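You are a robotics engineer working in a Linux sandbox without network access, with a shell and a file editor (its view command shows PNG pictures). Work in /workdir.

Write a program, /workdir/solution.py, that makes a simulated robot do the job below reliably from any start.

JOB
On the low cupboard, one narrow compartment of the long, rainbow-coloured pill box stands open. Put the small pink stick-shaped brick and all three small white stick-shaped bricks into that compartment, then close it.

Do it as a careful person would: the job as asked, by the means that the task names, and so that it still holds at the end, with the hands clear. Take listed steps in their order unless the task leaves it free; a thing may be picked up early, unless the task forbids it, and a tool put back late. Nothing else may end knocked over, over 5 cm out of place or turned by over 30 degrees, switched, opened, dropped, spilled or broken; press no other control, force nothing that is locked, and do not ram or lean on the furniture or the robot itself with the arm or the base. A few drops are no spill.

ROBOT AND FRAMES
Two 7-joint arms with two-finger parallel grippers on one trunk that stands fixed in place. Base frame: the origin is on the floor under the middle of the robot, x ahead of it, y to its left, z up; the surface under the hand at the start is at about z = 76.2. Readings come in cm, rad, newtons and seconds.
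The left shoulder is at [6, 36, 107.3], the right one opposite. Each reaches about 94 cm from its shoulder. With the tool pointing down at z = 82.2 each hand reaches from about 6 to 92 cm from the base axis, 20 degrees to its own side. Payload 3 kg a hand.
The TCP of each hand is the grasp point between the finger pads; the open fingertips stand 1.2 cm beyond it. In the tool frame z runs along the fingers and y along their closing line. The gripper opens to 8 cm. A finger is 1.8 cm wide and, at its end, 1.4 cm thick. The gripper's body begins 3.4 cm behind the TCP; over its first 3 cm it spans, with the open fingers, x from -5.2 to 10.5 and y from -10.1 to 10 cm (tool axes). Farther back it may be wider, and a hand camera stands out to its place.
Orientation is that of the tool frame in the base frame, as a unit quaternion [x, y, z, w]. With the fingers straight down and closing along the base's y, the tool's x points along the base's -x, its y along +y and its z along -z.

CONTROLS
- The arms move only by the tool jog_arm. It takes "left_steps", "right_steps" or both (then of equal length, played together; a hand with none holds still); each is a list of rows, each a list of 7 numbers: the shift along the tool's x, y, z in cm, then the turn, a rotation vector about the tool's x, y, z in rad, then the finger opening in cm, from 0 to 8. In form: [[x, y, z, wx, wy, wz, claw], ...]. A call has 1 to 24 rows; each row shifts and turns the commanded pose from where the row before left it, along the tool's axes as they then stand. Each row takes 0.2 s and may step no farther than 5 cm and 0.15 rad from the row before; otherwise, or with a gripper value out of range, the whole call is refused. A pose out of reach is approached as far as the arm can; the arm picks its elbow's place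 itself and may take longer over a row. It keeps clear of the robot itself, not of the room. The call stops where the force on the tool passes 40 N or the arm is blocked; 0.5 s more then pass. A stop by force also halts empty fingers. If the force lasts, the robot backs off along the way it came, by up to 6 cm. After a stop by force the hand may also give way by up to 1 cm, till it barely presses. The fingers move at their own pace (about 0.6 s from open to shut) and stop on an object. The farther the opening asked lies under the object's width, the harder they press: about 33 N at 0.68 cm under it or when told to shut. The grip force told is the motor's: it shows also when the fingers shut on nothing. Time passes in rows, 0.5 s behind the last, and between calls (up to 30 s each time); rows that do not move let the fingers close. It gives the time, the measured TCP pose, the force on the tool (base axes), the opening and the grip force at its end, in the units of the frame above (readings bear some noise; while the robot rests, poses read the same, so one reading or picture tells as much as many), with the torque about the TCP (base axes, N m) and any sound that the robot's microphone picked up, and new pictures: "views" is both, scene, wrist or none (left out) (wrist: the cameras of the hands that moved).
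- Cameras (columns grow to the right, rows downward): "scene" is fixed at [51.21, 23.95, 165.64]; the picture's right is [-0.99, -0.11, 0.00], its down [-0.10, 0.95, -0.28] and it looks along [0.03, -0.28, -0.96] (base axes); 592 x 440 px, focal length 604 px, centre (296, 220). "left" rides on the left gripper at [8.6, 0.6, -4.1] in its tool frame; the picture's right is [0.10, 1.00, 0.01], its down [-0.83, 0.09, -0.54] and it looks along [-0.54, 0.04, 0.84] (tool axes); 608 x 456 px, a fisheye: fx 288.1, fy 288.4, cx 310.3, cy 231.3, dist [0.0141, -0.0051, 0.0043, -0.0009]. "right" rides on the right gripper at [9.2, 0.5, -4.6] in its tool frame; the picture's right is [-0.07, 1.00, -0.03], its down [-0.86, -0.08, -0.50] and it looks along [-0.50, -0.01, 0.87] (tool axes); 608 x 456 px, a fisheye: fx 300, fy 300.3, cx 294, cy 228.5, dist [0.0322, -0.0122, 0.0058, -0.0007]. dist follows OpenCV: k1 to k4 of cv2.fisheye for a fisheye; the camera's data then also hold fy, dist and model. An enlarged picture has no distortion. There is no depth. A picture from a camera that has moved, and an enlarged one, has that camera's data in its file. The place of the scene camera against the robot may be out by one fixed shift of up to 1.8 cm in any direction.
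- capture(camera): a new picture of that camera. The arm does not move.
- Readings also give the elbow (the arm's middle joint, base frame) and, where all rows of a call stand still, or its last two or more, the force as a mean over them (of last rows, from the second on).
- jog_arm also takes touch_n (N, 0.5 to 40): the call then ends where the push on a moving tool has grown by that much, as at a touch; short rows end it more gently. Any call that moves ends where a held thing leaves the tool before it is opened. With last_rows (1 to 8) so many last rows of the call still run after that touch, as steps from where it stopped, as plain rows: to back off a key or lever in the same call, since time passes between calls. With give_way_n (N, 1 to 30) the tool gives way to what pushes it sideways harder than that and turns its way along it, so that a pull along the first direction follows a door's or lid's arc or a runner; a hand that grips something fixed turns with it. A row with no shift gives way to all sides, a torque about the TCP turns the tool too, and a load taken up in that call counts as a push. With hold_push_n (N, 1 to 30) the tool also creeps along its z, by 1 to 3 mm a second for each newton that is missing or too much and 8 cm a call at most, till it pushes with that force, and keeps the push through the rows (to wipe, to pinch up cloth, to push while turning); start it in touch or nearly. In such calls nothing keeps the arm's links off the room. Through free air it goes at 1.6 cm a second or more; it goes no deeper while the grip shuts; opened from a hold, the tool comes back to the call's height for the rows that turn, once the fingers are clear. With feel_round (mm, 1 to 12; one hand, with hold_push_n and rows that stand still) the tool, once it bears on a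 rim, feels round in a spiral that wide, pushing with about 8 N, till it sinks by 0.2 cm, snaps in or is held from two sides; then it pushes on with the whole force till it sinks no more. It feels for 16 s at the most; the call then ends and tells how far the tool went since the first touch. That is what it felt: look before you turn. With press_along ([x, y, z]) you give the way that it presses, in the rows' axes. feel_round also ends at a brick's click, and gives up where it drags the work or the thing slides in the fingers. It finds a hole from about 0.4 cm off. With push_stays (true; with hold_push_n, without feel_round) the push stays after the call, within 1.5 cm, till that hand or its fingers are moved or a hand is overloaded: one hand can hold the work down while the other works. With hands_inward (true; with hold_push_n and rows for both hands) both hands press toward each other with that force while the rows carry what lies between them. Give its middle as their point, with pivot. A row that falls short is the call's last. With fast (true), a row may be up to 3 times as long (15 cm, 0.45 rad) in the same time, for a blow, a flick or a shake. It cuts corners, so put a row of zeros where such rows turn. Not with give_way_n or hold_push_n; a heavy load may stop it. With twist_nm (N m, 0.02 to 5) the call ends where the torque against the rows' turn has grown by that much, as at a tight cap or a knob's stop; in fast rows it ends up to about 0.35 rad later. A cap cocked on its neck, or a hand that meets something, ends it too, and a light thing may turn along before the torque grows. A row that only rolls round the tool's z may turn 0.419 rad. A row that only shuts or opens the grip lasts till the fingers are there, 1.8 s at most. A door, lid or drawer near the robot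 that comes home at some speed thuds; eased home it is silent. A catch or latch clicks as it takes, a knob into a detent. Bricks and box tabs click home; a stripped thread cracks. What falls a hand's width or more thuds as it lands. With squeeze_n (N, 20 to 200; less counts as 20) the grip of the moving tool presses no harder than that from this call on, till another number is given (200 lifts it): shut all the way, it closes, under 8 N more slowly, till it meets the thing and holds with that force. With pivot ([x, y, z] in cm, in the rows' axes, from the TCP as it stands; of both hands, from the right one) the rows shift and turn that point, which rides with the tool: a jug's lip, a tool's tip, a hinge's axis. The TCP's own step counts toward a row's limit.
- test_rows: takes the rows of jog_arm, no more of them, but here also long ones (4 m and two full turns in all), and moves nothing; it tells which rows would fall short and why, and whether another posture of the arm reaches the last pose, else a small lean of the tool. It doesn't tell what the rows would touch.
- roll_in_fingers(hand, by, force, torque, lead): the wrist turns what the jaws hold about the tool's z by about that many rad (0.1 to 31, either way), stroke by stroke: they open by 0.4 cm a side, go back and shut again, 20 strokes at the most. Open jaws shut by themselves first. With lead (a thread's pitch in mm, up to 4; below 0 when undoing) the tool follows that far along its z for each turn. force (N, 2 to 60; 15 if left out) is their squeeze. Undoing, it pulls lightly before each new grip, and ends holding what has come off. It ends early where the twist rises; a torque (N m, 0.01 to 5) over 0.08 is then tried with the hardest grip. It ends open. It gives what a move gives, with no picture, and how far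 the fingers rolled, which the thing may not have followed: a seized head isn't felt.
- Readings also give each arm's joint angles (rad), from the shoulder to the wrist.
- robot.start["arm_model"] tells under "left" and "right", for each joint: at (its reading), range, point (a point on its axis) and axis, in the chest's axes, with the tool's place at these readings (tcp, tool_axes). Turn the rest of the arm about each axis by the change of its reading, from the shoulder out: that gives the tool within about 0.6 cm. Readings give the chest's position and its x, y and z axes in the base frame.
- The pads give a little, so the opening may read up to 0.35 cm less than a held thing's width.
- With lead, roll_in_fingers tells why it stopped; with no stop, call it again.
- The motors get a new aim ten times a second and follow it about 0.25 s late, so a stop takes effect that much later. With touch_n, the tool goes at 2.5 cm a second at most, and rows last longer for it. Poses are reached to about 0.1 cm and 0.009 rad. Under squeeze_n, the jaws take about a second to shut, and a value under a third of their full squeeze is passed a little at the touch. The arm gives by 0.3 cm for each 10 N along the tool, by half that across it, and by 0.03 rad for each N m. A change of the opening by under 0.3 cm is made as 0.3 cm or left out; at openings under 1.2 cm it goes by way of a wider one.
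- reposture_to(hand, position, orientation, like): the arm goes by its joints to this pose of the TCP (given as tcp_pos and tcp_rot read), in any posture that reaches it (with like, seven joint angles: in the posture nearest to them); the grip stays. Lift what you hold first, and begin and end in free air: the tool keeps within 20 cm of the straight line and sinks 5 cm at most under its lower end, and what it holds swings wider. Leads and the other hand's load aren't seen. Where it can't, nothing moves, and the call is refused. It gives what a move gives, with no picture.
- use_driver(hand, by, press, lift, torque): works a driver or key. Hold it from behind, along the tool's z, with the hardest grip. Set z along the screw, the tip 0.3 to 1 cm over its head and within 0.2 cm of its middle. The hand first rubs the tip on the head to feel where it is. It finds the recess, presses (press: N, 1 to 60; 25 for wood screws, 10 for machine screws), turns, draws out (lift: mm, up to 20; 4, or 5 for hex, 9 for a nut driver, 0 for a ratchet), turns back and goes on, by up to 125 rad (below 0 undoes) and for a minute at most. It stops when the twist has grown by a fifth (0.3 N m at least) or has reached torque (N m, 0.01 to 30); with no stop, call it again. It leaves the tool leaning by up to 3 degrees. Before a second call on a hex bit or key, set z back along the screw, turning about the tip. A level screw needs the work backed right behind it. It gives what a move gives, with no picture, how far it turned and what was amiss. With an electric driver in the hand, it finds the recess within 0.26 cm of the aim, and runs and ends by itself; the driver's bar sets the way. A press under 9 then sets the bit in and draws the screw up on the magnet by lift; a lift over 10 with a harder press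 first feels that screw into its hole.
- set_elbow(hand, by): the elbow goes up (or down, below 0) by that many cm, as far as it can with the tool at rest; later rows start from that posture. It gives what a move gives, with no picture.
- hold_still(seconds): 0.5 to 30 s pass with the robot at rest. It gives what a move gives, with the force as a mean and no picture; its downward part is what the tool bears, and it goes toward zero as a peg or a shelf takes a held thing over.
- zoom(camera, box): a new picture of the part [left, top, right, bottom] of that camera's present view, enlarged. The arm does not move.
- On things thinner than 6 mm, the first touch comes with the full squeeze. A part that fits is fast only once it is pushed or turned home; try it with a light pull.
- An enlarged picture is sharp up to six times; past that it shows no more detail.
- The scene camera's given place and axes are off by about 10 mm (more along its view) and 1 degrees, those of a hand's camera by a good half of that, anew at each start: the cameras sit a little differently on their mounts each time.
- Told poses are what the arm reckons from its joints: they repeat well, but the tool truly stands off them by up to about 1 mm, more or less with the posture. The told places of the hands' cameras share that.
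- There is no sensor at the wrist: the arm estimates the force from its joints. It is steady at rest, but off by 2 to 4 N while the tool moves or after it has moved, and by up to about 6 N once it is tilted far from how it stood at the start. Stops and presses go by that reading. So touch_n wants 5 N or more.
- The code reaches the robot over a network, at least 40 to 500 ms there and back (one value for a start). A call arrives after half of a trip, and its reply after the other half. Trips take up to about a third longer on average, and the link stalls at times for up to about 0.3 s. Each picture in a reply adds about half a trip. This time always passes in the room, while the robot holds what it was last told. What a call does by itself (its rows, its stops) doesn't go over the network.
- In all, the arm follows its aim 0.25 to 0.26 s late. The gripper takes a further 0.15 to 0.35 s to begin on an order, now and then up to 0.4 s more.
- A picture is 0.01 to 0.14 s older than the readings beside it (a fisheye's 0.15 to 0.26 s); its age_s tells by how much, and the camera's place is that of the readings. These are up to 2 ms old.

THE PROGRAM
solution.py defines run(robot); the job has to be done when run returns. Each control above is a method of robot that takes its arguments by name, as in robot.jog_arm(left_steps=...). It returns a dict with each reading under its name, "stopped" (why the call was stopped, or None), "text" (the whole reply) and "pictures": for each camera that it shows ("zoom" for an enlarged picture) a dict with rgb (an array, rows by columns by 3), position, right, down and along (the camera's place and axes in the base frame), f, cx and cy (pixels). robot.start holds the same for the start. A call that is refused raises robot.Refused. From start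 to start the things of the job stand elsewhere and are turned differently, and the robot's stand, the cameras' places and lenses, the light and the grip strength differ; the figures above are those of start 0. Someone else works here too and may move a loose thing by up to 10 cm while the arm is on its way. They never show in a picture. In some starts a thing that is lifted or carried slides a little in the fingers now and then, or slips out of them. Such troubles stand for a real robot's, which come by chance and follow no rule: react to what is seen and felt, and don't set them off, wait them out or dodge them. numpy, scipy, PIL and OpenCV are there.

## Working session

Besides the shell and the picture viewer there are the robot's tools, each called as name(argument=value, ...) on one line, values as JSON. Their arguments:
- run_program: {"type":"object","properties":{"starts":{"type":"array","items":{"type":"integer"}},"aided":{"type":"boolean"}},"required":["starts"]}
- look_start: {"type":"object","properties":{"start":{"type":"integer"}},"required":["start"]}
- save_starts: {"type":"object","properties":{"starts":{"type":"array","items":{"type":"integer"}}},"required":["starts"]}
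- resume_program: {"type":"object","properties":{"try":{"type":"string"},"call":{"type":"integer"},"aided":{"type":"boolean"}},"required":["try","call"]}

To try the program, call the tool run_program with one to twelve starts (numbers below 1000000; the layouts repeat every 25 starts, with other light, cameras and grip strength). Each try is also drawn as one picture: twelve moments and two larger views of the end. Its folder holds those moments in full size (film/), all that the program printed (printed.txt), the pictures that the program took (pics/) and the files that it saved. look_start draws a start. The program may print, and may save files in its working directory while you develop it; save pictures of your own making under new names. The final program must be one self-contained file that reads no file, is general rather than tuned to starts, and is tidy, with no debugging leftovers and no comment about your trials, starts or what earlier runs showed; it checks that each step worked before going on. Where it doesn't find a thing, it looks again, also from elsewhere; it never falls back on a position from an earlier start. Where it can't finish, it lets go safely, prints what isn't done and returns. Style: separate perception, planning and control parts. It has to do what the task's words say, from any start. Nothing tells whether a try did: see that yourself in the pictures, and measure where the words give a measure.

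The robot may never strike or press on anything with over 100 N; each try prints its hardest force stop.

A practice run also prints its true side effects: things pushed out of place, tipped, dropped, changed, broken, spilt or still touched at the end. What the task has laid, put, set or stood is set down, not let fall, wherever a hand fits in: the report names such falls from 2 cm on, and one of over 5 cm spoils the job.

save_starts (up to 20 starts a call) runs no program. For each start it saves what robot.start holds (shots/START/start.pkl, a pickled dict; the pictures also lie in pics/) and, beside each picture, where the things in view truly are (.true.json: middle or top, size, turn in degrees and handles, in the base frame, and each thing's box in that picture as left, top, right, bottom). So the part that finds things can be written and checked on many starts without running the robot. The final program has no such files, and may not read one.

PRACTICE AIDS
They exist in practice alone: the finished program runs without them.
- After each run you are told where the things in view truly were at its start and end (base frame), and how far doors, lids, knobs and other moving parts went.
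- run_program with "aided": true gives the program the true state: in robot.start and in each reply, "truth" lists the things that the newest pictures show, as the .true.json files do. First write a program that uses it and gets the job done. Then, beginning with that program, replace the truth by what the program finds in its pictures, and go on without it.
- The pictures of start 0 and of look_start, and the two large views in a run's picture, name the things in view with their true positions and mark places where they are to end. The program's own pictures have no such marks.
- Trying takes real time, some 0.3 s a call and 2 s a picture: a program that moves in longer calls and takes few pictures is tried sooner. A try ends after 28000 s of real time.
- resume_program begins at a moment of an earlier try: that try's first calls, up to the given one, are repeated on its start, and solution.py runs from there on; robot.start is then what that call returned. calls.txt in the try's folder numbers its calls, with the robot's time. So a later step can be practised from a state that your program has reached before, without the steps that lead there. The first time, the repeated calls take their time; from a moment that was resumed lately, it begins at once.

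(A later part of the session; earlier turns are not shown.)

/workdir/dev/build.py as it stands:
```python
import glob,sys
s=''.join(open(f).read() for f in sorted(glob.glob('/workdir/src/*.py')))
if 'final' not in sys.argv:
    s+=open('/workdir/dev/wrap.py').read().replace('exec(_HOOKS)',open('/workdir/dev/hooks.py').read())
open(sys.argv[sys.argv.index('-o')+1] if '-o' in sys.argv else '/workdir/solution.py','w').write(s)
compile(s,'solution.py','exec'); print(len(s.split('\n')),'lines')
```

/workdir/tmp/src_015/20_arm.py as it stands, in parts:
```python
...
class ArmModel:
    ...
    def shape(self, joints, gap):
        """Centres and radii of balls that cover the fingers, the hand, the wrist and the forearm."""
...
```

View /workdir/runs/016_start567/film.png

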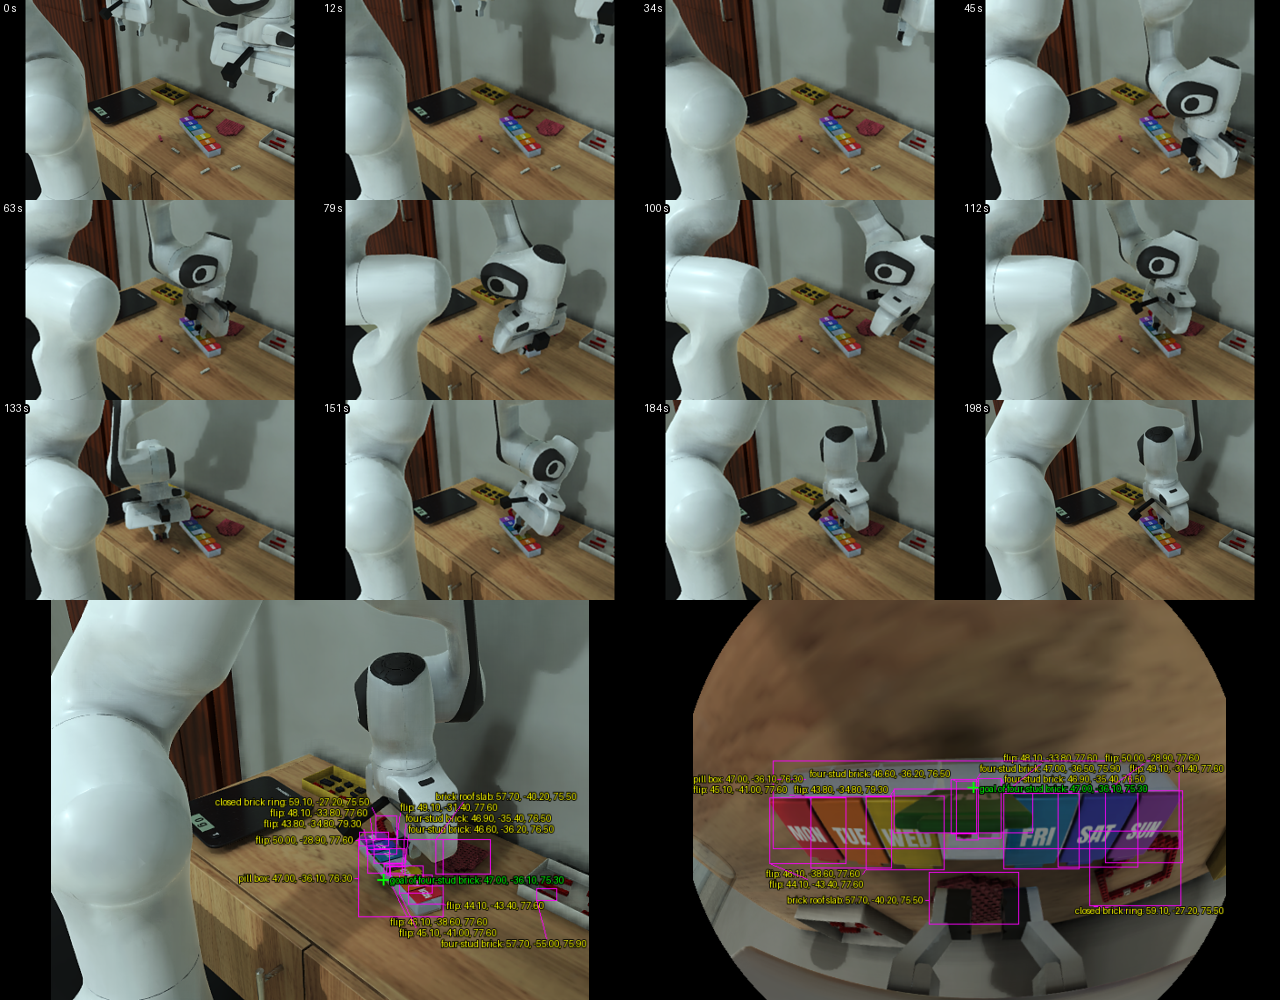

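View /workdir/runs/016_start619/film.png

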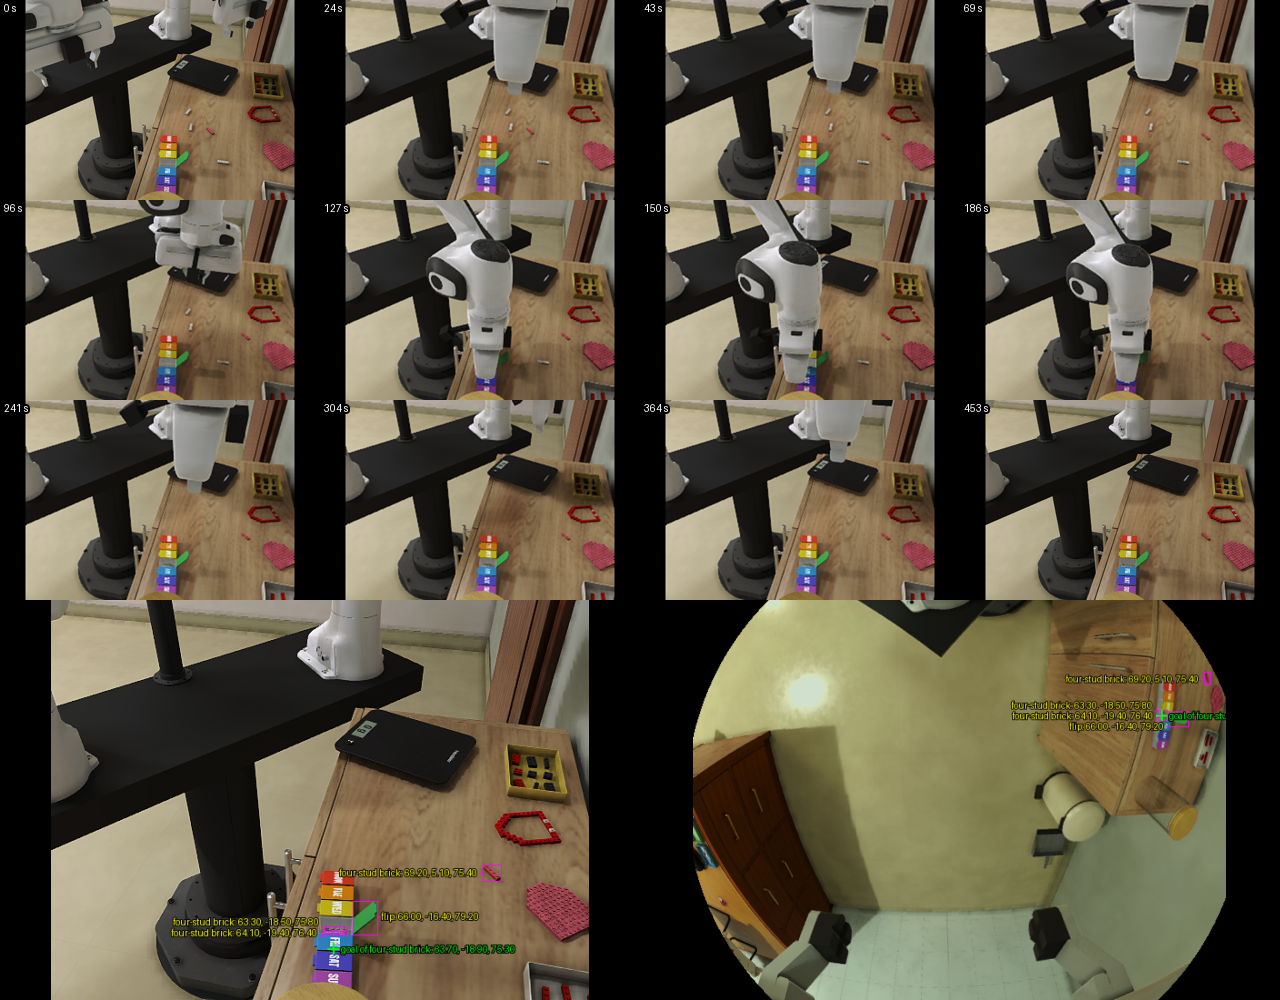

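```bash
cd /workdir && ls runs/016_start567 runs/016_start567/pics | head -30; tail -12 runs/016_start567/calls.txt | cut -c1-220; cat dev/wrap.py | head -70; cat dev/lib.py
```

```text
runs/016_start567:
calls.txt
film
film.png
pics
printed.txt
solution.py

runs/016_start567/pics:
000_left.json
000_left.png
000_right.json
000_right.png
000_scene.json
000_scene.png
001_zoom.json
001_zoom.png
002_zoom.json
002_zoom.png
003_zoom.json
003_zoom.png
004_zoom.json
004_zoom.png
005_zoom.json
005_zoom.png
013_left.json
013_left.png
014_right.json
014_right.png
015_zoom.json
89 172.5 s jog_arm
90 174.4 s jog_arm
91 180.2 s jog_arm
92 184.5 s jog_arm
93 184.6 s zoom
94 187.5 s jog_arm
95 191.2 s jog_arm
96 192.1 s jog_arm
97 193.3 s jog_arm
98 194.2 s jog_arm
99 196.1 s jog_arm
100 197.6 s jog_arm


# ---------------- development wrapper (not part of the final program) ----------------
import pickle as _pk, time as _tm, traceback as _tb, functools as _ft
np.set_printoptions(precision=2, suppress=True, linewidth=200)
_S = {'truth': None, 'n': 0, 'log': None, 'rec': [], 'job': None, 'depth': 0}
def _log(*a):
    print(f"[{_S['n']}]" + ' ' * _S['depth'], *a, file=_S['log'], flush=True)
def _strip(r):
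    r = dict(r); r['pictures'] = {k: {a: b for a, b in p.items() if a != 'rgb'} for k, p in (r.get('pictures') or {}).items()}
    return r
class _Proxy:
    def __init__(s, r):
        s._r = r; s.start = r.start; s.Refused = r.Refused; _S['truth'] = r.start.get('truth')
        _S['rec'].append(('start', {}, dict(r.start)))
    def __getattr__(s, name):
        def call(**k):
            _S['n'] += 1
            try: r = getattr(s._r, name)(**k)
            except s.Refused as e:
                _log('REFUSED', name, e); _S['rec'].append((name, k, str(e))); raise
            _S['rec'].append((name, k, _strip(r)))
            if r.get('truth'): _S['truth'] = r['truth']
            if name == 'jog_arm':
                for h in HANDS:
                    if h + '_steps' in k:
                        _log('  jog', h[0], len(k[h + '_steps']), r[h + '_tcp_pos'], 'F', r[h + '_contact_force'], 'gap', r[h + '_finger_gap'], 't', r['clock'], r['stopped'] or '', r.get('sound') or '')
            return r
        return call
def _fmt(v):
    if isinstance(v, Frame): return f"F({v.origin} {np.degrees(v.yaw):.1f} s{v.scale:.3f})"
    if isinstance(v, Pose): return f"P({v.position} {np.degrees(v.yaw):.0f} {np.degrees(v.lean):.0f})"
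    if isinstance(v, Brick): return f"{v.colour}({v.frame.origin} {np.degrees(v.frame.yaw):.0f} q{v.score:.2f}{_err(v)})"
    if isinstance(v, Grip): return f"G({v.hand} {_fmt(v.pose)} gap{v.gap:.1f} skew={np.degrees(v.skew):.0f} direct={v.direct})"
    if isinstance(v, (list, tuple)): return '[' + ', '.join(_fmt(x) for x in v[:7]) + (f'..{len(v)}' if len(v) > 7 else '') + ']'
    if isinstance(v, (float, np.floating)): return f"{v:.2f}"
    if isinstance(v, (View, dict)): return '.'
    return str(v)[:80]
def _tb_(name): return [t for t in _S['truth'] or [] if t['name'] == name]
def _err(b):
    T = _tb_('four-stud brick')
    if not T: return ''
    t = min(T, key=lambda t: np.linalg.norm(np.array(t['centre'][:2]) - b.frame.origin[:2]))
    return f" err{b.frame.origin[:2] - t['centre'][:2]} {np.degrees(wrap(b.frame.yaw - np.radians(t['yaw']), np.pi)):.0f}"
def _boxerr(b):
    T = _tb_('parts box')
    return f"err{b.origin - T[0]['top'] + [0, 0, 0.16]} {np.degrees(wrap(b.yaw - np.radians(T[0]['yaw']))):.1f}" if T else ''
def _trace(owner, name, show=lambda r, a: _fmt(r), args=None):
    f = owner[name] if isinstance(owner, dict) else getattr(owner, name, None)
    if f is None: return
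    @_ft.wraps(f)
    def g(*a, **k):
        t = _tm.process_time()
        if args: _log('>', name, args(a))
        _S['depth'] += 1
        try: r = f(*a, **k)
        except Setback as e:
            _log('!', name, e); raise
        finally: _S['depth'] -= 1
        if show: _log(name, show(r, a), f'({_tm.process_time() - t:.1f}s)')
        return r
    if isinstance(owner, dict): owner[name] = g
    else: setattr(owner, name, g)
exec(_HOOKS)
_run = run
def run(robot, logname='log.txt'):
    _S.update(n=0, log=open(logname, 'w'), rec=[], depth=0)
    t = _tm.time()
    try: _run(_Proxy(robot))
    except Exception:
import glob,pickle,json,sys,time,os
PADGEO=(-0.56,0.99,0.937,0.862)
for _f in sorted(glob.glob('/workdir/src/[0-8]*.py')): exec(compile(open(_f).read(),_f,'exec'))
np.set_printoptions(precision=2,suppress=True,linewidth=160)
class Fr:
    def __init__(s,st,h): s.position=np.array(st[h+'_tcp_pos']); s.axes=Rotation.from_quat(st[h+'_tcp_rot']).as_matrix()
    def to_base(s,p): return s.position+np.asarray(p)@s.axes.T
def start(s): return pickle.load(open(f'/workdir/shots/{s}/start.pkl','rb'))
def truth(s): return sum([json.load(open(f'/workdir/shots/{s}/pics/000_{c}.true.json'))['things'] for c in('scene','left','right')],[])
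def fake_zoom(v,pts,n=608):
    l=(np.asarray(pts)-v.position)@v.axes.T; t=l[:,:2]/l[:,2:]; lo,hi=t.min(0),t.max(0); f=n/(hi-lo).max(); c=n/2-f*(lo+hi)/2
    u,w=np.meshgrid(np.arange(n),np.arange(n)); rays=np.dstack([(u-c[0]+.5)/f,(w-c[1]+.5)/f,u*0+1])@v.axes
    return View(dict(rgb=read(v.rgb,v.project(v.position+rays)),position=v.position,right=v.axes[0],down=v.axes[1],along=v.axes[2],f=f,cx=c[0],cy=c[1]))
def hide_fingers(v,P,gap=8):
    for s in(-1,1):
        v.hide(P.to_base(lattice([-1.1,1.1],[s*(gap/2-.2),s*(gap/2+1.7)],[-0.8,1.4])))
        v.hide(P.to_base(np.r_[lattice([-1.2,1.2],[s*(gap/2+.5),s*(gap/2+1.8)],[-0.4]),lattice([-1.2,1.2],[s*(gap/2+.5),s*(gap/2+3)],[-3.4])]))
class Done(BaseException): pass
class Replay:
    class Refused(Exception): pass
    def __init__(s,d,stop=10**9):
        s.d=d; s.rec=pickle.load(open(d+'/rec.pkl','rb')); s.start=s.rec[0][2]; s.n=0; s.stop=stop
        fs=sorted(glob.glob(d+'/pics/*.png'),key=lambda f:int(os.path.basename(f).split('_')[0]))[3:]
        s.files=dict(zip([n for n,x in enumerate(s.rec) if n and isinstance(x[2],dict) and x[2]['pictures']],fs))
    def reply(s,n):
        r=dict(s.rec[n][2])
        r['pictures']={k:dict(p,rgb=cv2.imread(s.files[n])[...,::-1].copy()) for k,p in r['pictures'].items()}
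        return r
    def state(s,n):
        while 'left_tcp_pos' not in s.rec[n][2]: n-=1
        return s.rec[n][2]
    def __getattr__(s,name):
        def call(**k):
            s.n+=1
            if s.n>=len(s.rec) or s.n>s.stop or s.rec[s.n][0]!=name: raise Done(f'at {s.n} {name}')
            return s.reply(s.n)
        return call
def replay(d,stop=10**9):
    r=Replay(d,stop); j=Job(r)
    try: j.carry_out()
    except Done as e: print('replay ended',e)
    return j,r
```

```bash
cd /workdir && python dev/build.py && cat dev/hooks.py && ls runs/016_start619/pics/*.png | xargs -n1 basename | tr '\n' ' '; cat dev/show.py
```

```text
1897 lines
_G = globals()
_trace(_G, 'fit_box', lambda r, a: _fmt(r) + _boxerr(r[0]))
_trace(_G, 'find_top')
_trace(_G, 'find_jar', lambda r, a: _fmt(r) + str([r[0][:2] - t['centre'][:2] for t in _tb_('glass storage jar')]))
_trace(Surveyor, 'refit_brick')
_trace(Pilot, 'settle')
_trace(Pilot, 'unwind', lambda r, a: f'{a[1]} {a[0].arms.joints(a[1])}')
_trace(Surveyor, 'inspect')
_trace(Surveyor, 'raised_bricks')
_trace(Cameras, 'calibrate', lambda r, a: f"{a[1]} {r:.2f} {a[0].corrections[a[1]][:3]}")
_trace(Surveyor, 'scan', lambda r, a: _fmt(a[0].scene.bricks))
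_trace(Surveyor, 'overview', lambda r, a: f'compartment {a[0].scene.compartment}')
_trace(Surveyor, 'refit_box')
_trace(Planner, 'route')
_trace(Planner, 'grips', lambda r, a: _fmt(r[:2]) + str(len(r)))
_trace(Planner, 'relays', lambda r, a: _fmt(r[:2]) + str(len(r)))
_trace(Planner, 'lid_strokes', lambda r, a: a[1] + _fmt([(s[0], c) for s, c in r[:2]]))
for _n in [n for n, f in vars(Job).items() if callable(f) and not n.startswith('__') and n not in ('wanted','credible','report','holding','check_hold','rise','make_way','settle','let_go')]:
    _trace(Job, _n, None, lambda a: _fmt(a[1:]))
000_left.png 000_right.png 000_scene.png 001_zoom.png 002_zoom.png 003_zoom.png 004_zoom.png 005_zoom.png 012_left.png 013_right.png 014_zoom.png 015_zoom.png 016_zoom.png 017_zoom.png 018_zoom.png 019_zoom.png 020_zoom.png 021_zoom.png 023_zoom.png 029_zoom.png 035_left.png 036_right.png 037_zoom.png 038_zoom.png 039_zoom.png 040_zoom.png 041_zoom.png 042_zoom.png 043_zoom.png 044_zoom.png 046_zoom.png 052_zoom.png 058_left.png 059_right.png 060_zoom.png 061_zoom.png 062_zoom.png 063_zoom.png 064_zoom.png 065_zoom.png 066_zoom.png 067_zoom.png 069_zoom.png 076_zoom.png 086_zoom.png 098_zoom.png 107_zoom.png 117_zoom.png 126_zoom.png 136_zoom.png 141_left.png 142_right.png 143_zoom.png 144_zoom.png 145_zoom.png 146_zoom.png 147_zoom.png 148_zoom.png 149_zoom.png 150_zoom.png 152_zoom.png 158_zoom.png 164_left.png 165_right.png 166_zoom.png 167_zoom.png 168_zoom.png 169_zoom.png 170_zoom.png 171_zoom.png 172_zoom.png 173_zoom.png 174_zoom.png 179_zoom.png 184_left.png 185_right.png 186_zoom.png 187_zoom.png 188_zoom.png 189_zoom.png 190_zoom.png 191_zoom.png 192_zoom.png 193_zoom.png 194_zoom.png 197_zoom.png 200_zoom.png 202_zoom.png 204_zoom.png 206_zoom.png 208_zoom.png 211_zoom.png 214_zoom.png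 218_zoom.png 220_zoom.png 228_zoom.png 234_left.png 235_right.png 236_zoom.png 237_zoom.png 238_zoom.png 239_zoom.png 240_zoom.png 241_zoom.png 242_zoom.png 243_zoom.png 244_zoom.png 247_zoom.png 249_zoom.png 252_zoom.png 254_zoom.png 256_zoom.png 258_zoom.png 260_zoom.png 264_zoom.png 267_zoom.png 269_zoom.png 276_zoom.png # show.py cols size run:call,call ... -> tmp/a.png
exec(open('/workdir/dev/lib.py').read())
cols,S=int(sys.argv[1]),int(sys.argv[2]); ims=[]
for a in sys.argv[3:]:
    d,ns=a.split(':'); r=Replay('/workdir/runs/'+d)
    for part in ns.split(','):
        lo,hi=(part.split('-')*2)[:2]
        for n in [n for n in r.files if int(lo)<=n<=int(hi)]:
            im=cv2.imread(r.files[n]); k=S/max(im.shape[:2]); im=cv2.resize(im,None,fx=k,fy=k,interpolation=cv2.INTER_AREA)
            o=np.zeros((S,S,3),np.uint8); o[:im.shape[0],:im.shape[1]]=im[:S,:S]; cv2.putText(o,f'{d}:{n}',(3,14),0,0.5,(0,255,0),1); ims.append(o)
ims+=[ims[0]*0]*(-len(ims)%cols)
cv2.imwrite('/workdir/tmp/a.png',np.vstack([np.hstack(ims[i:i+cols]) for i in range(0,len(ims),cols)]))
```

run_program(starts=[567,619], aided=true)

```text
start 567: the program ran to its end; ended at 257 s after 128 calls; force stops 0; side effects: none; picture: runs/017_start567/film.png
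truly, at the start (base frame, cm): four-stud brick middle [38.6, -28.0, 75.5], turned 60.0 degrees; parts box top [47.0, -36.1, 75.3], turned 68.0 degrees; four-stud brick middle [36.8, -46.3, 75.5], turned 170.0 degrees; four-stud brick middle [43.4, -51.5, 75.5], turned -20.0 degrees; four-stud brick middle [37.5, -35.3, 75.5], turned 88.0 degrees; flip middle [43.8, -34.8, 79.3], turned to 125.0 degrees (shut 0.0, open 125.0); lid middle [42.8, -72.3, 91.9], turned -86.0 degrees; flip middle [44.1, -43.4, 77.6], turned to -0.0 degrees (shut 0.0, open 125.0); flip middle [45.1, -41.0, 77.6], turned to -0.0 degrees (shut 0.0, open 125.0); glass storage jar middle [42.8, -72.3, 83.4], turned -86.0 degrees; kitchen scale middle [42.3, -4.3, 76.1], turned -97.0 degrees; flip middle [46.1, -38.6, 77.6], turned to -0.0 degrees (shut 0.0, open 125.0); wide brick middle [58.7, -7.1, 75.9], turned 80.0 degrees; square brick middle [58.6, -10.9, 75.9], turned 78.0 degrees; four-stud brick middle [57.7, -55.0, 75.9], turned 84.0 degrees; wide brick middle [61.3, -7.3, 75.9], turned 92.0 degrees
truly, at the end (base frame, cm): four-stud brick middle [46.9, -36.0, 75.9], turned -24.0 degrees; parts box top [47.0, -36.2, 75.3], turned 68.0 degrees; four-stud brick middle [47.3, -35.5, 75.9], turned -23.0 degrees; four-stud brick middle [46.8, -37.0, 75.9], turned -23.0 degrees; four-stud brick middle [47.4, -35.4, 76.5], turned -26.0 degrees; flip middle [43.8, -34.9, 79.3], turned to 125.0 degrees (shut 0.0, open 125.0); flip middle [48.0, -33.8, 77.6], turned to -0.0 degrees (shut 0.0, open 125.0); flip middle [46.1, -38.6, 77.6], turned to -0.0 degrees (shut 0.0, open 125.0); pill box middle [47.0, -36.2, 76.3], turned 68.0 degrees; flip middle [49.0, -31.4, 77.6], turned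 to -0.0 degrees (shut 0.0, open 125.0); flip middle [45.1, -41.0, 77.6], turned to -0.0 degrees (shut 0.0, open 125.0); flip middle [50.0, -29.0, 77.6], turned to -0.0 degrees (shut 0.0, open 125.0); flip middle [44.1, -43.4, 77.6], turned to -0.0 degrees (shut 0.0, open 125.0); brick roof slab middle [57.7, -40.2, 75.5], turned -86.0 degrees; closed brick ring middle [59.1, -27.2, 75.5], turned -83.0 degrees; four-stud brick middle [57.7, -55.0, 75.9], turned 84.0 degrees
truly, parts that move: flip turns from 0 (shut) to 125 (open) degrees: 125 at the start, 125 to 125 on the way, 125 at the end; flip turns from 0 (shut) to 125 (open) degrees: -0 at the start, -0 to -0 on the way, -0 at the end; flip turns from 0 (shut) to 125 (open) degrees: -0 at the start, -0 to -0 on the way, -0 at the end; flip turns from 0 (shut) to 125 (open) degrees: -0 at the start, -0 to -0 on the way, -0 at the end; flip turns from 0 (shut) to 125 (open) degrees: -0 at the start, -0 to -0 on the way, -0 at the end; kitchen scale tare button slides from 0 (shut) to 2 (open) mm: -0 at the start, -0 to -0 on the way, -0 at the end; flip turns from 0 (shut) to 125 (open) degrees: -0 at the start, -0 to -0 on the way, -0 at the end; flip turns from 0 (shut) to 125 (open) degrees: -0 at the start, -0 to -0 on the way, -0 at the end
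Looking again: the right hand stopped short: stopped in row 4 (right hand): the held thing left the tool; the commanded pose is now the measured one
Looking again: there is no clear path for the right hand
Looking again: there is no clear path for the right hand
Looking again: there is no clear path for the right hand
Looking again: there is no clear path for the right hand
Looking again: there is no clear path for the right hand
Looking again: there is no clear path for the right hand
Looking again: there is no clear path for the right hand
Looking again: there is no clear path for the right hand
Looking again: there is no clear path for the right hand
Looking again: there is no clear path for the right hand
Not done: the lid is not shut.

start 619: the program ran to its end; ended at 335 s after 181 calls; force stops 0; side effects: none; picture: runs/017_start619/film.png
truly, at the start (base frame, cm): four-stud brick middle [61.5, -1.1, 75.4], turned -9.0 degrees; parts box top [63.7, -18.9, 75.3], turned -43.0 degrees; four-stud brick middle [51.6, -0.3, 75.4], turned 109.0 degrees; four-stud brick middle [71.3, -6.8, 75.4], turned -139.0 degrees; four-stud brick middle [57.0, -4.4, 75.4], turned 128.0 degrees; flip middle [66.0, -16.4, 79.2], turned to 125.0 degrees (shut 0.0, open 125.0); wide brick middle [59.9, 24.9, 75.8], turned 142.0 degrees; closed brick ring middle [66.6, 16.7, 75.4], turned -33.0 degrees; square brick middle [57.4, 27.9, 75.8], turned 118.0 degrees; three-stud brick middle [61.9, 26.5, 75.8], turned 114.0 degrees; kitchen scale middle [39.7, 18.4, 76.0], turned -71.0 degrees; square brick middle [59.4, 29.1, 75.8], turned 116.0 degrees; sorting tray middle [59.5, 29.3, 76.2], turned 128.0 degrees; wide brick middle [63.7, 27.9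, 75.8], turned 135.0 degrees; wide brick middle [55.0, 30.8, 75.8], turned 121.0 degrees; square brick middle [61.4, 30.9, 75.8], turned 115.0 degrees
truly, at the end (base frame, cm): four-stud brick middle [63.7, -19.0, 76.4], turned 49.0 degrees; parts box top [63.7, -18.9, 75.3], turned -43.0 degrees; four-stud brick middle [64.1, -19.3, 75.8], turned 57.0 degrees; four-stud brick middle [63.1, -18.7, 76.4], turned -131.0 degrees; four-stud brick middle [63.4, -18.7, 75.8], turned -125.0 degrees; flip middle [63.6, -19.0, 77.5], turned to -0.0 degrees (shut 0.0, open 125.0)
truly, parts that move: flip turns from 0 (shut) to 125 (open) degrees: 125 at the start, -0 to 125 on the way, -0 at the end; flip turns from 0 (shut) to 125 (open) degrees: 125 at the start, -0 to 125 on the way, -0 at the end; flip turns from 0 (shut) to 125 (open) degrees: -0 at the start, -0 to -0 on the way, -0 at the end; flip turns from 0 (shut) to 125 (open) degrees: -0 at the start, -0 to -0 on the way, -0 at the end; flip turns from 0 (shut) to 125 (open) degrees: -0 at the start, -0 to -0 on the way, -0 at the end; flip turns from 0 (shut) to 125 (open) degrees: -0 at the start, -0 to -0 on the way, -0 at the end; flip turns from 0 (shut) to 125 (open) degrees: -0 at the start, -0 to -0 on the way, -0 at the end; flip turns from 0 (shut) to 125 (open) degrees: -0 at the start, -0 to -0 on the way, -0 at the end
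Looking again: a pink brick is not where it was seen
Looking again: a white brick is not where it was seen
Looking again: a white brick is not where it was seen
The four bricks are in the compartment and its lid is shut.
```

```bash
cd /workdir && grep -E "unwind|grips|route|!" runs/017_start567/log.txt | cut -c1-230 | head -60
```

```text
[7]    route [P([ 36.72 -53.43 111.16] 180 0), P([ 45.08 -59.35 111.16] 178 0), P([ 45.08 -59.35 111.16] 178 0)] (0.0s)
[9]    unwind right [-0.54 -0.31  0.    2.3  -0.    1.15 -0.5 ] (0.0s)
[9]    route [P([ 44.24  -5.16 111.16] 180 0), P([ 45.43 -10.27 111.16] 179 0), P([ 46.62 -15.38 111.16] 178 0), P([ 46.62 -15.38 111.16] 178 0)] (0.0s)
[11]    unwind left [ 0.76  0.31  0.17  1.55 -0.05  1.28  0.9 ] (0.0s)
[22]       grips [G(right P([ 43.44 -51.44  76.64] 340 -7) gap1.6 skew=0 direct=True), G(right P([ 43.41 -51.43  76.72] 340 -14) gap1.6 skew=0 direct=True)]441 (1.2s)
[22]       route [P([ 46.62 -15.38 120.31] 178 0), P([ 40.09  12.75 120.31] 184 0), P([ 33.56  40.87 120.31] 190 0), P([ 33.56  40.87 120.31] 190 0)] (0.0s)
[24]       unwind left [ 0.37 -0.96 -0.34  2.47 -0.27  1.61  0.33] (0.0s)
[24]       route [P([ 45.08 -59.35 111.16] 178 0), P([ 43.44 -51.44 111.16] 340 -7), P([ 43.44 -51.44  80.34] 340 -7)] (0.0s)
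[34]     route [P([ 43.23 -51.44  80.19] 340 -7), P([ 50.46 -44.46  80.19] 340 -7), P([ 50.46 -44.46  80.19] 338 -7), P([ 48.7  -37.49  80.19] 338 -7), P([ 48.7  -37.49  80.19] 338 -7)] (0.0s)
[35]     ! put_in the right hand stopped short: stopped in row 4 (right hand): the held thing left the tool; the commanded pose is now the measured one
[35]    ! stow the right hand stopped short: stopped in row 4 (right hand): the held thing left the tool; the commanded pose is now the measured one
[35]   ! work the right hand stopped short: stopped in row 4 (right hand): the held thing left the tool; the commanded pose is now the measured one
[35]    route [P([ 47.5  -47.22 111.16] 340 -7), P([ 45.04 -59.42 111.16] 178 0), P([ 45.04 -59.42 111.16] 178 0)] (0.0s)
[38]    unwind right [-0.48 -0.31 -0.06  2.29 -0.02  1.15 -0.48] (0.0s)
[38]    route [P([ 33.56  40.87 120.31] 190 0), P([ 46.57 -15.45 120.31] 178 0), P([ 46.57 -15.45 111.16] 178 0)] (0.0s)
[40]    unwind left [ 0.71  0.32  0.23  1.54 -0.07  1.29  0.92] (0.0s)
[51]       grips [G(right P([ 45.38 -49.39  76.49] 340 -7) gap1.6 skew=0 direct=True), G(right P([ 45.41 -49.4   76.39] 160 0) gap1.6 skew=0 direct=True)]431 (1.2s)
[51]       route [P([ 46.57 -15.45 120.16] 178 0), P([ 33.56  40.87 120.16] 190 0), P([ 33.56  40.87 120.16] 190 0)] (0.0s)
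[53]       unwind left [ 0.35 -0.96 -0.33  2.48 -0.27  1.6   0.32] (0.0s)
[53]       route [P([ 45.04 -59.42 111.16] 178 0), P([ 45.38 -49.39 111.16] 340 -7), P([ 45.38 -49.39  80.19] 340 -7)] (0.0s)
[62]     route [P([ 45.14 -49.41  80.19] 340 -7), P([ 51.43 -38.92  80.19] 339 -7), P([ 48.73 -37.43  80.19] 338 -7), P([ 48.73 -37.43  80.19] 338 -7)] (0.0s)
[70]    unwind right [ 0.14  0.28 -0.16  2.54  0.2   0.45 -2.94] (0.0s)
[70]       grips [G(right P([ 36.95 -46.31  76.56] -10 14) gap1.6 skew=0 direct=True), G(right P([ 36.95 -46.28  76.56] 190 -14) gap2.4 skew=-20 direct=True)]292 (0.9s)
[70]       route [P([ 36.95 -46.31  80.26] -10 14)] (0.8s)
[80]     route [P([ 36.82 -46.36  80.27] -10 14), P([ 56.43 -50.4   80.27] 74 14), P([ 49.04 -36.45  80.27] 157 14), P([ 49.04 -36.45  80.27] 157 14)] (0.1s)
[89]     route [P([ 49.04 -36.44  86.16] 157 14)] (0.0s)
[93]    unwind right [-0.3   0.15  0.27  2.47  0.07  0.75  0.3 ] (0.1s)
[93]       grips [G(right P([ 38.59 -28.06  76.66] 239 28) gap1.6 skew=0 direct=True), G(right P([ 38.54 -28.14  76.63] 239 21) gap1.6 skew=0 direct=True)]204 (0.6s)
[93]       route [P([ 49.03 -36.54  86.17] 158 14), P([ 38.59 -28.06  86.17] 239 28), P([ 38.59 -28.06  80.36] 239 28)] (0.0s)
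[101]     route [P([ 38.66 -27.95  80.36] 240 28), P([ 43.68 -19.18  80.36] 199 28), P([ 48.69 -37.4   80.36] 158 28), P([ 48.69 -37.4   80.34] 158 28)] (0.2s)
[109]    unwind right [-0.39  0.41  0.29  2.29  0.03  0.93  0.28] (0.0s)
[109]       grips [G(right P([ 37.47 -35.26  76.57] 237 -14) gap2.9 skew=30 direct=True), G(right P([ 37.47 -35.23  76.63] 247 -21) gap2.4 skew=20 direct=True)]67 (0.3s)
[109]       route None (0.5s)
[109]       route None (0.5s)
[109]       route [P([ 48.69 -37.4   85.16] 158 28), P([ 52.08 -36.31  85.16] 158 28), P([ 52.08 -36.31  85.16] 257 -21), P([ 37.46 -35.23  85.16] 257 -21), P([ 37.46 -35.23  80.33] 257 -21)] (0.2s)
[118]     route [P([ 37.54 -35.08  80.34] 258 -21), P([ 34.36 -44.77  80.34] 258 -21), P([ 34.36 -44.77  80.34] 158 -7), P([ 49.17 -36.46  80.34] 158 -7), P([ 49.17 -36.46  80.32] 158 -7)] (0.2s)
[127]     route None (0.4s)
[127]    unwind right [-0.33  0.55  0.5   2.16  2.39 -0.48 -1.99] (0.4s)
[127]    ! survey there is no clear path for the right hand
[127]   ! work there is no clear path for the right hand
[127]    ! survey there is no clear path for the right hand
[127]   ! work there is no clear path for the right hand
[127]    ! survey there is no clear path for the right hand
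[127]   ! work there is no clear path for the right hand
[127]    ! survey there is no clear path for the right hand
[127]   ! work there is no clear path for the right hand
[127]    ! survey there is no clear path for the right hand
[127]   ! work there is no clear path for the right hand
[127]    ! survey there is no clear path for the right hand
[127]   ! work there is no clear path for the right hand
[127]    ! survey there is no clear path for the right hand
[127]   ! work there is no clear path for the right hand
[127]    ! survey there is no clear path for the right hand
[127]   ! work there is no clear path for the right hand
[127]    ! survey there is no clear path for the right hand
[127]   ! work there is no clear path for the right hand
[127]    ! survey there is no clear path for the right hand
[127]   ! work there is no clear path for the right hand
[127]   route [P([ 33.56  40.87 120.18] 190 0)] (0.0s)
[128]   unwind left [ 0.35 -0.96 -0.32  2.48 -0.26  1.6   0.32] (0.0s)
```

```bash
cd /workdir && grep -E "scan|refit_brick|inspect|calibrate|!" runs/017_start619/log.txt | cut -c1-400 | head -40; python - <<'EOF'
import cv2,numpy as np
ims=[]
for n in (23,29,46,52,152,158,179,228,276):
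    im=cv2.imread(f'/workdir/runs/016_start619/pics/{n:03d}_zoom.png'); S=400;k=S/max(im.shape[:2]); im=cv2.resize(im,None,fx=k,fy=k,interpolation=cv2.INTER_AREA)
    o=np.zeros((S,S,3),np.uint8); o[:im.shape[0],:im.shape[1]]=im[:S,:S]; cv2.putText(o,f'{n}',(3,14),0,0.5,(0,255,0),1); ims.append(o)
cv2.imwrite('/workdir/tmp/a.png',np.vstack([np.hstack(ims[i:i+3]) for i in range(0,9,3)]))
EOF
```

```text
[2]    calibrate left 0.96 [-0.73 -0.28 -0.47] (0.1s)
[4]    calibrate right 0.98 [ 0.11 -0.22  0.2 ] (0.1s)
[20]    scan [white([71.22 -6.86 74.99] 41 q1.00 err[-0.08 -0.06] -0), white([51.62 -0.36 74.99] 109 q1.00 err[ 0.02 -0.06] 0), white([57.07 -4.47 74.99] 128 q0.96 err[ 0.07 -0.07] 0), pink([61.54 -1.15 74.99] 170 q0.90 err[ 0.04 -0.05] -1)] (2.8s)
[24]      refit_brick None (0.1s)
[24]      ! aim a pink brick is not where it was seen
[24]     ! take a pink brick is not where it was seen
[24]    ! stow a pink brick is not where it was seen
[24]   ! work a pink brick is not where it was seen
[38]    scan [white([71.18 -6.87 74.99] 40 q1.00 err[-0.12 -0.07] -1), white([51.63 -0.37 74.99] 109 q1.00 err[ 0.03 -0.07] 0), white([57.07 -4.47 74.99] 128 q0.96 err[ 0.07 -0.07] 0), pink([61.53 -1.19 74.99] 171 q0.81 err[ 0.03 -0.09] -0)] (2.9s)
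[43]      refit_brick white([60.03 -4.78 74.99] 126 q0.99 err[-2.97  0.42] 0) (0.1s)
[46]      refit_brick None (0.0s)
[46]      ! aim a white brick is not where it was seen
[46]     ! take a white brick is not where it was seen
[46]    ! stow a white brick is not where it was seen
[46]   ! work a white brick is not where it was seen
[62]    scan [white([65.93 -5.52 74.98] 128 q1.00 err[-0.07 -0.02] -1), white([71.2  -6.87 74.98] 41 q1.00 err[-0.1  -0.07] -0), white([51.65 -0.36 74.98] 109 q1.00 err[ 0.05 -0.06] 0), pink([61.57 -1.14 74.98] 171 q0.78 err[ 0.07 -0.04] -0)] (2.9s)
[67]      refit_brick white([66.03 -5.66 74.98] 129 q0.91 err[ 0.03 -0.16] -0) (0.1s)
[70]     refit_brick white([65.97 -5.57 75.09] 128 q0.91 err[-0.03 -0.07] -1) (0.1s)
[85]      refit_brick white([51.55 -0.2  75.09] 109 q0.99 err[-0.05  0.1 ] 0) (0.1s)
[102]      refit_brick None (0.1s)
[102]      ! aim a white brick is not where it was seen
[102]     ! take a white brick is not where it was seen
[102]    ! stow a white brick is not where it was seen
[102]   ! work a white brick is not where it was seen
[117]    scan [white([71.15 -6.92 75.1 ] 41 q0.88 err[-0.15 -0.12] -0), pink([61.48 -1.11 75.1 ] 171 q0.76 err[-0.02 -0.01] -0)] (2.6s)
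[121]      refit_brick white([71.26 -6.83 75.1 ] 41 q0.90 err[-0.04 -0.03] -0) (0.1s)
[139]      refit_brick pink([61.46 -1.11 75.1 ] 170 q0.57 err[-0.04 -0.01] -1) (0.1s)
[166]    scan [] (2.4s)
```

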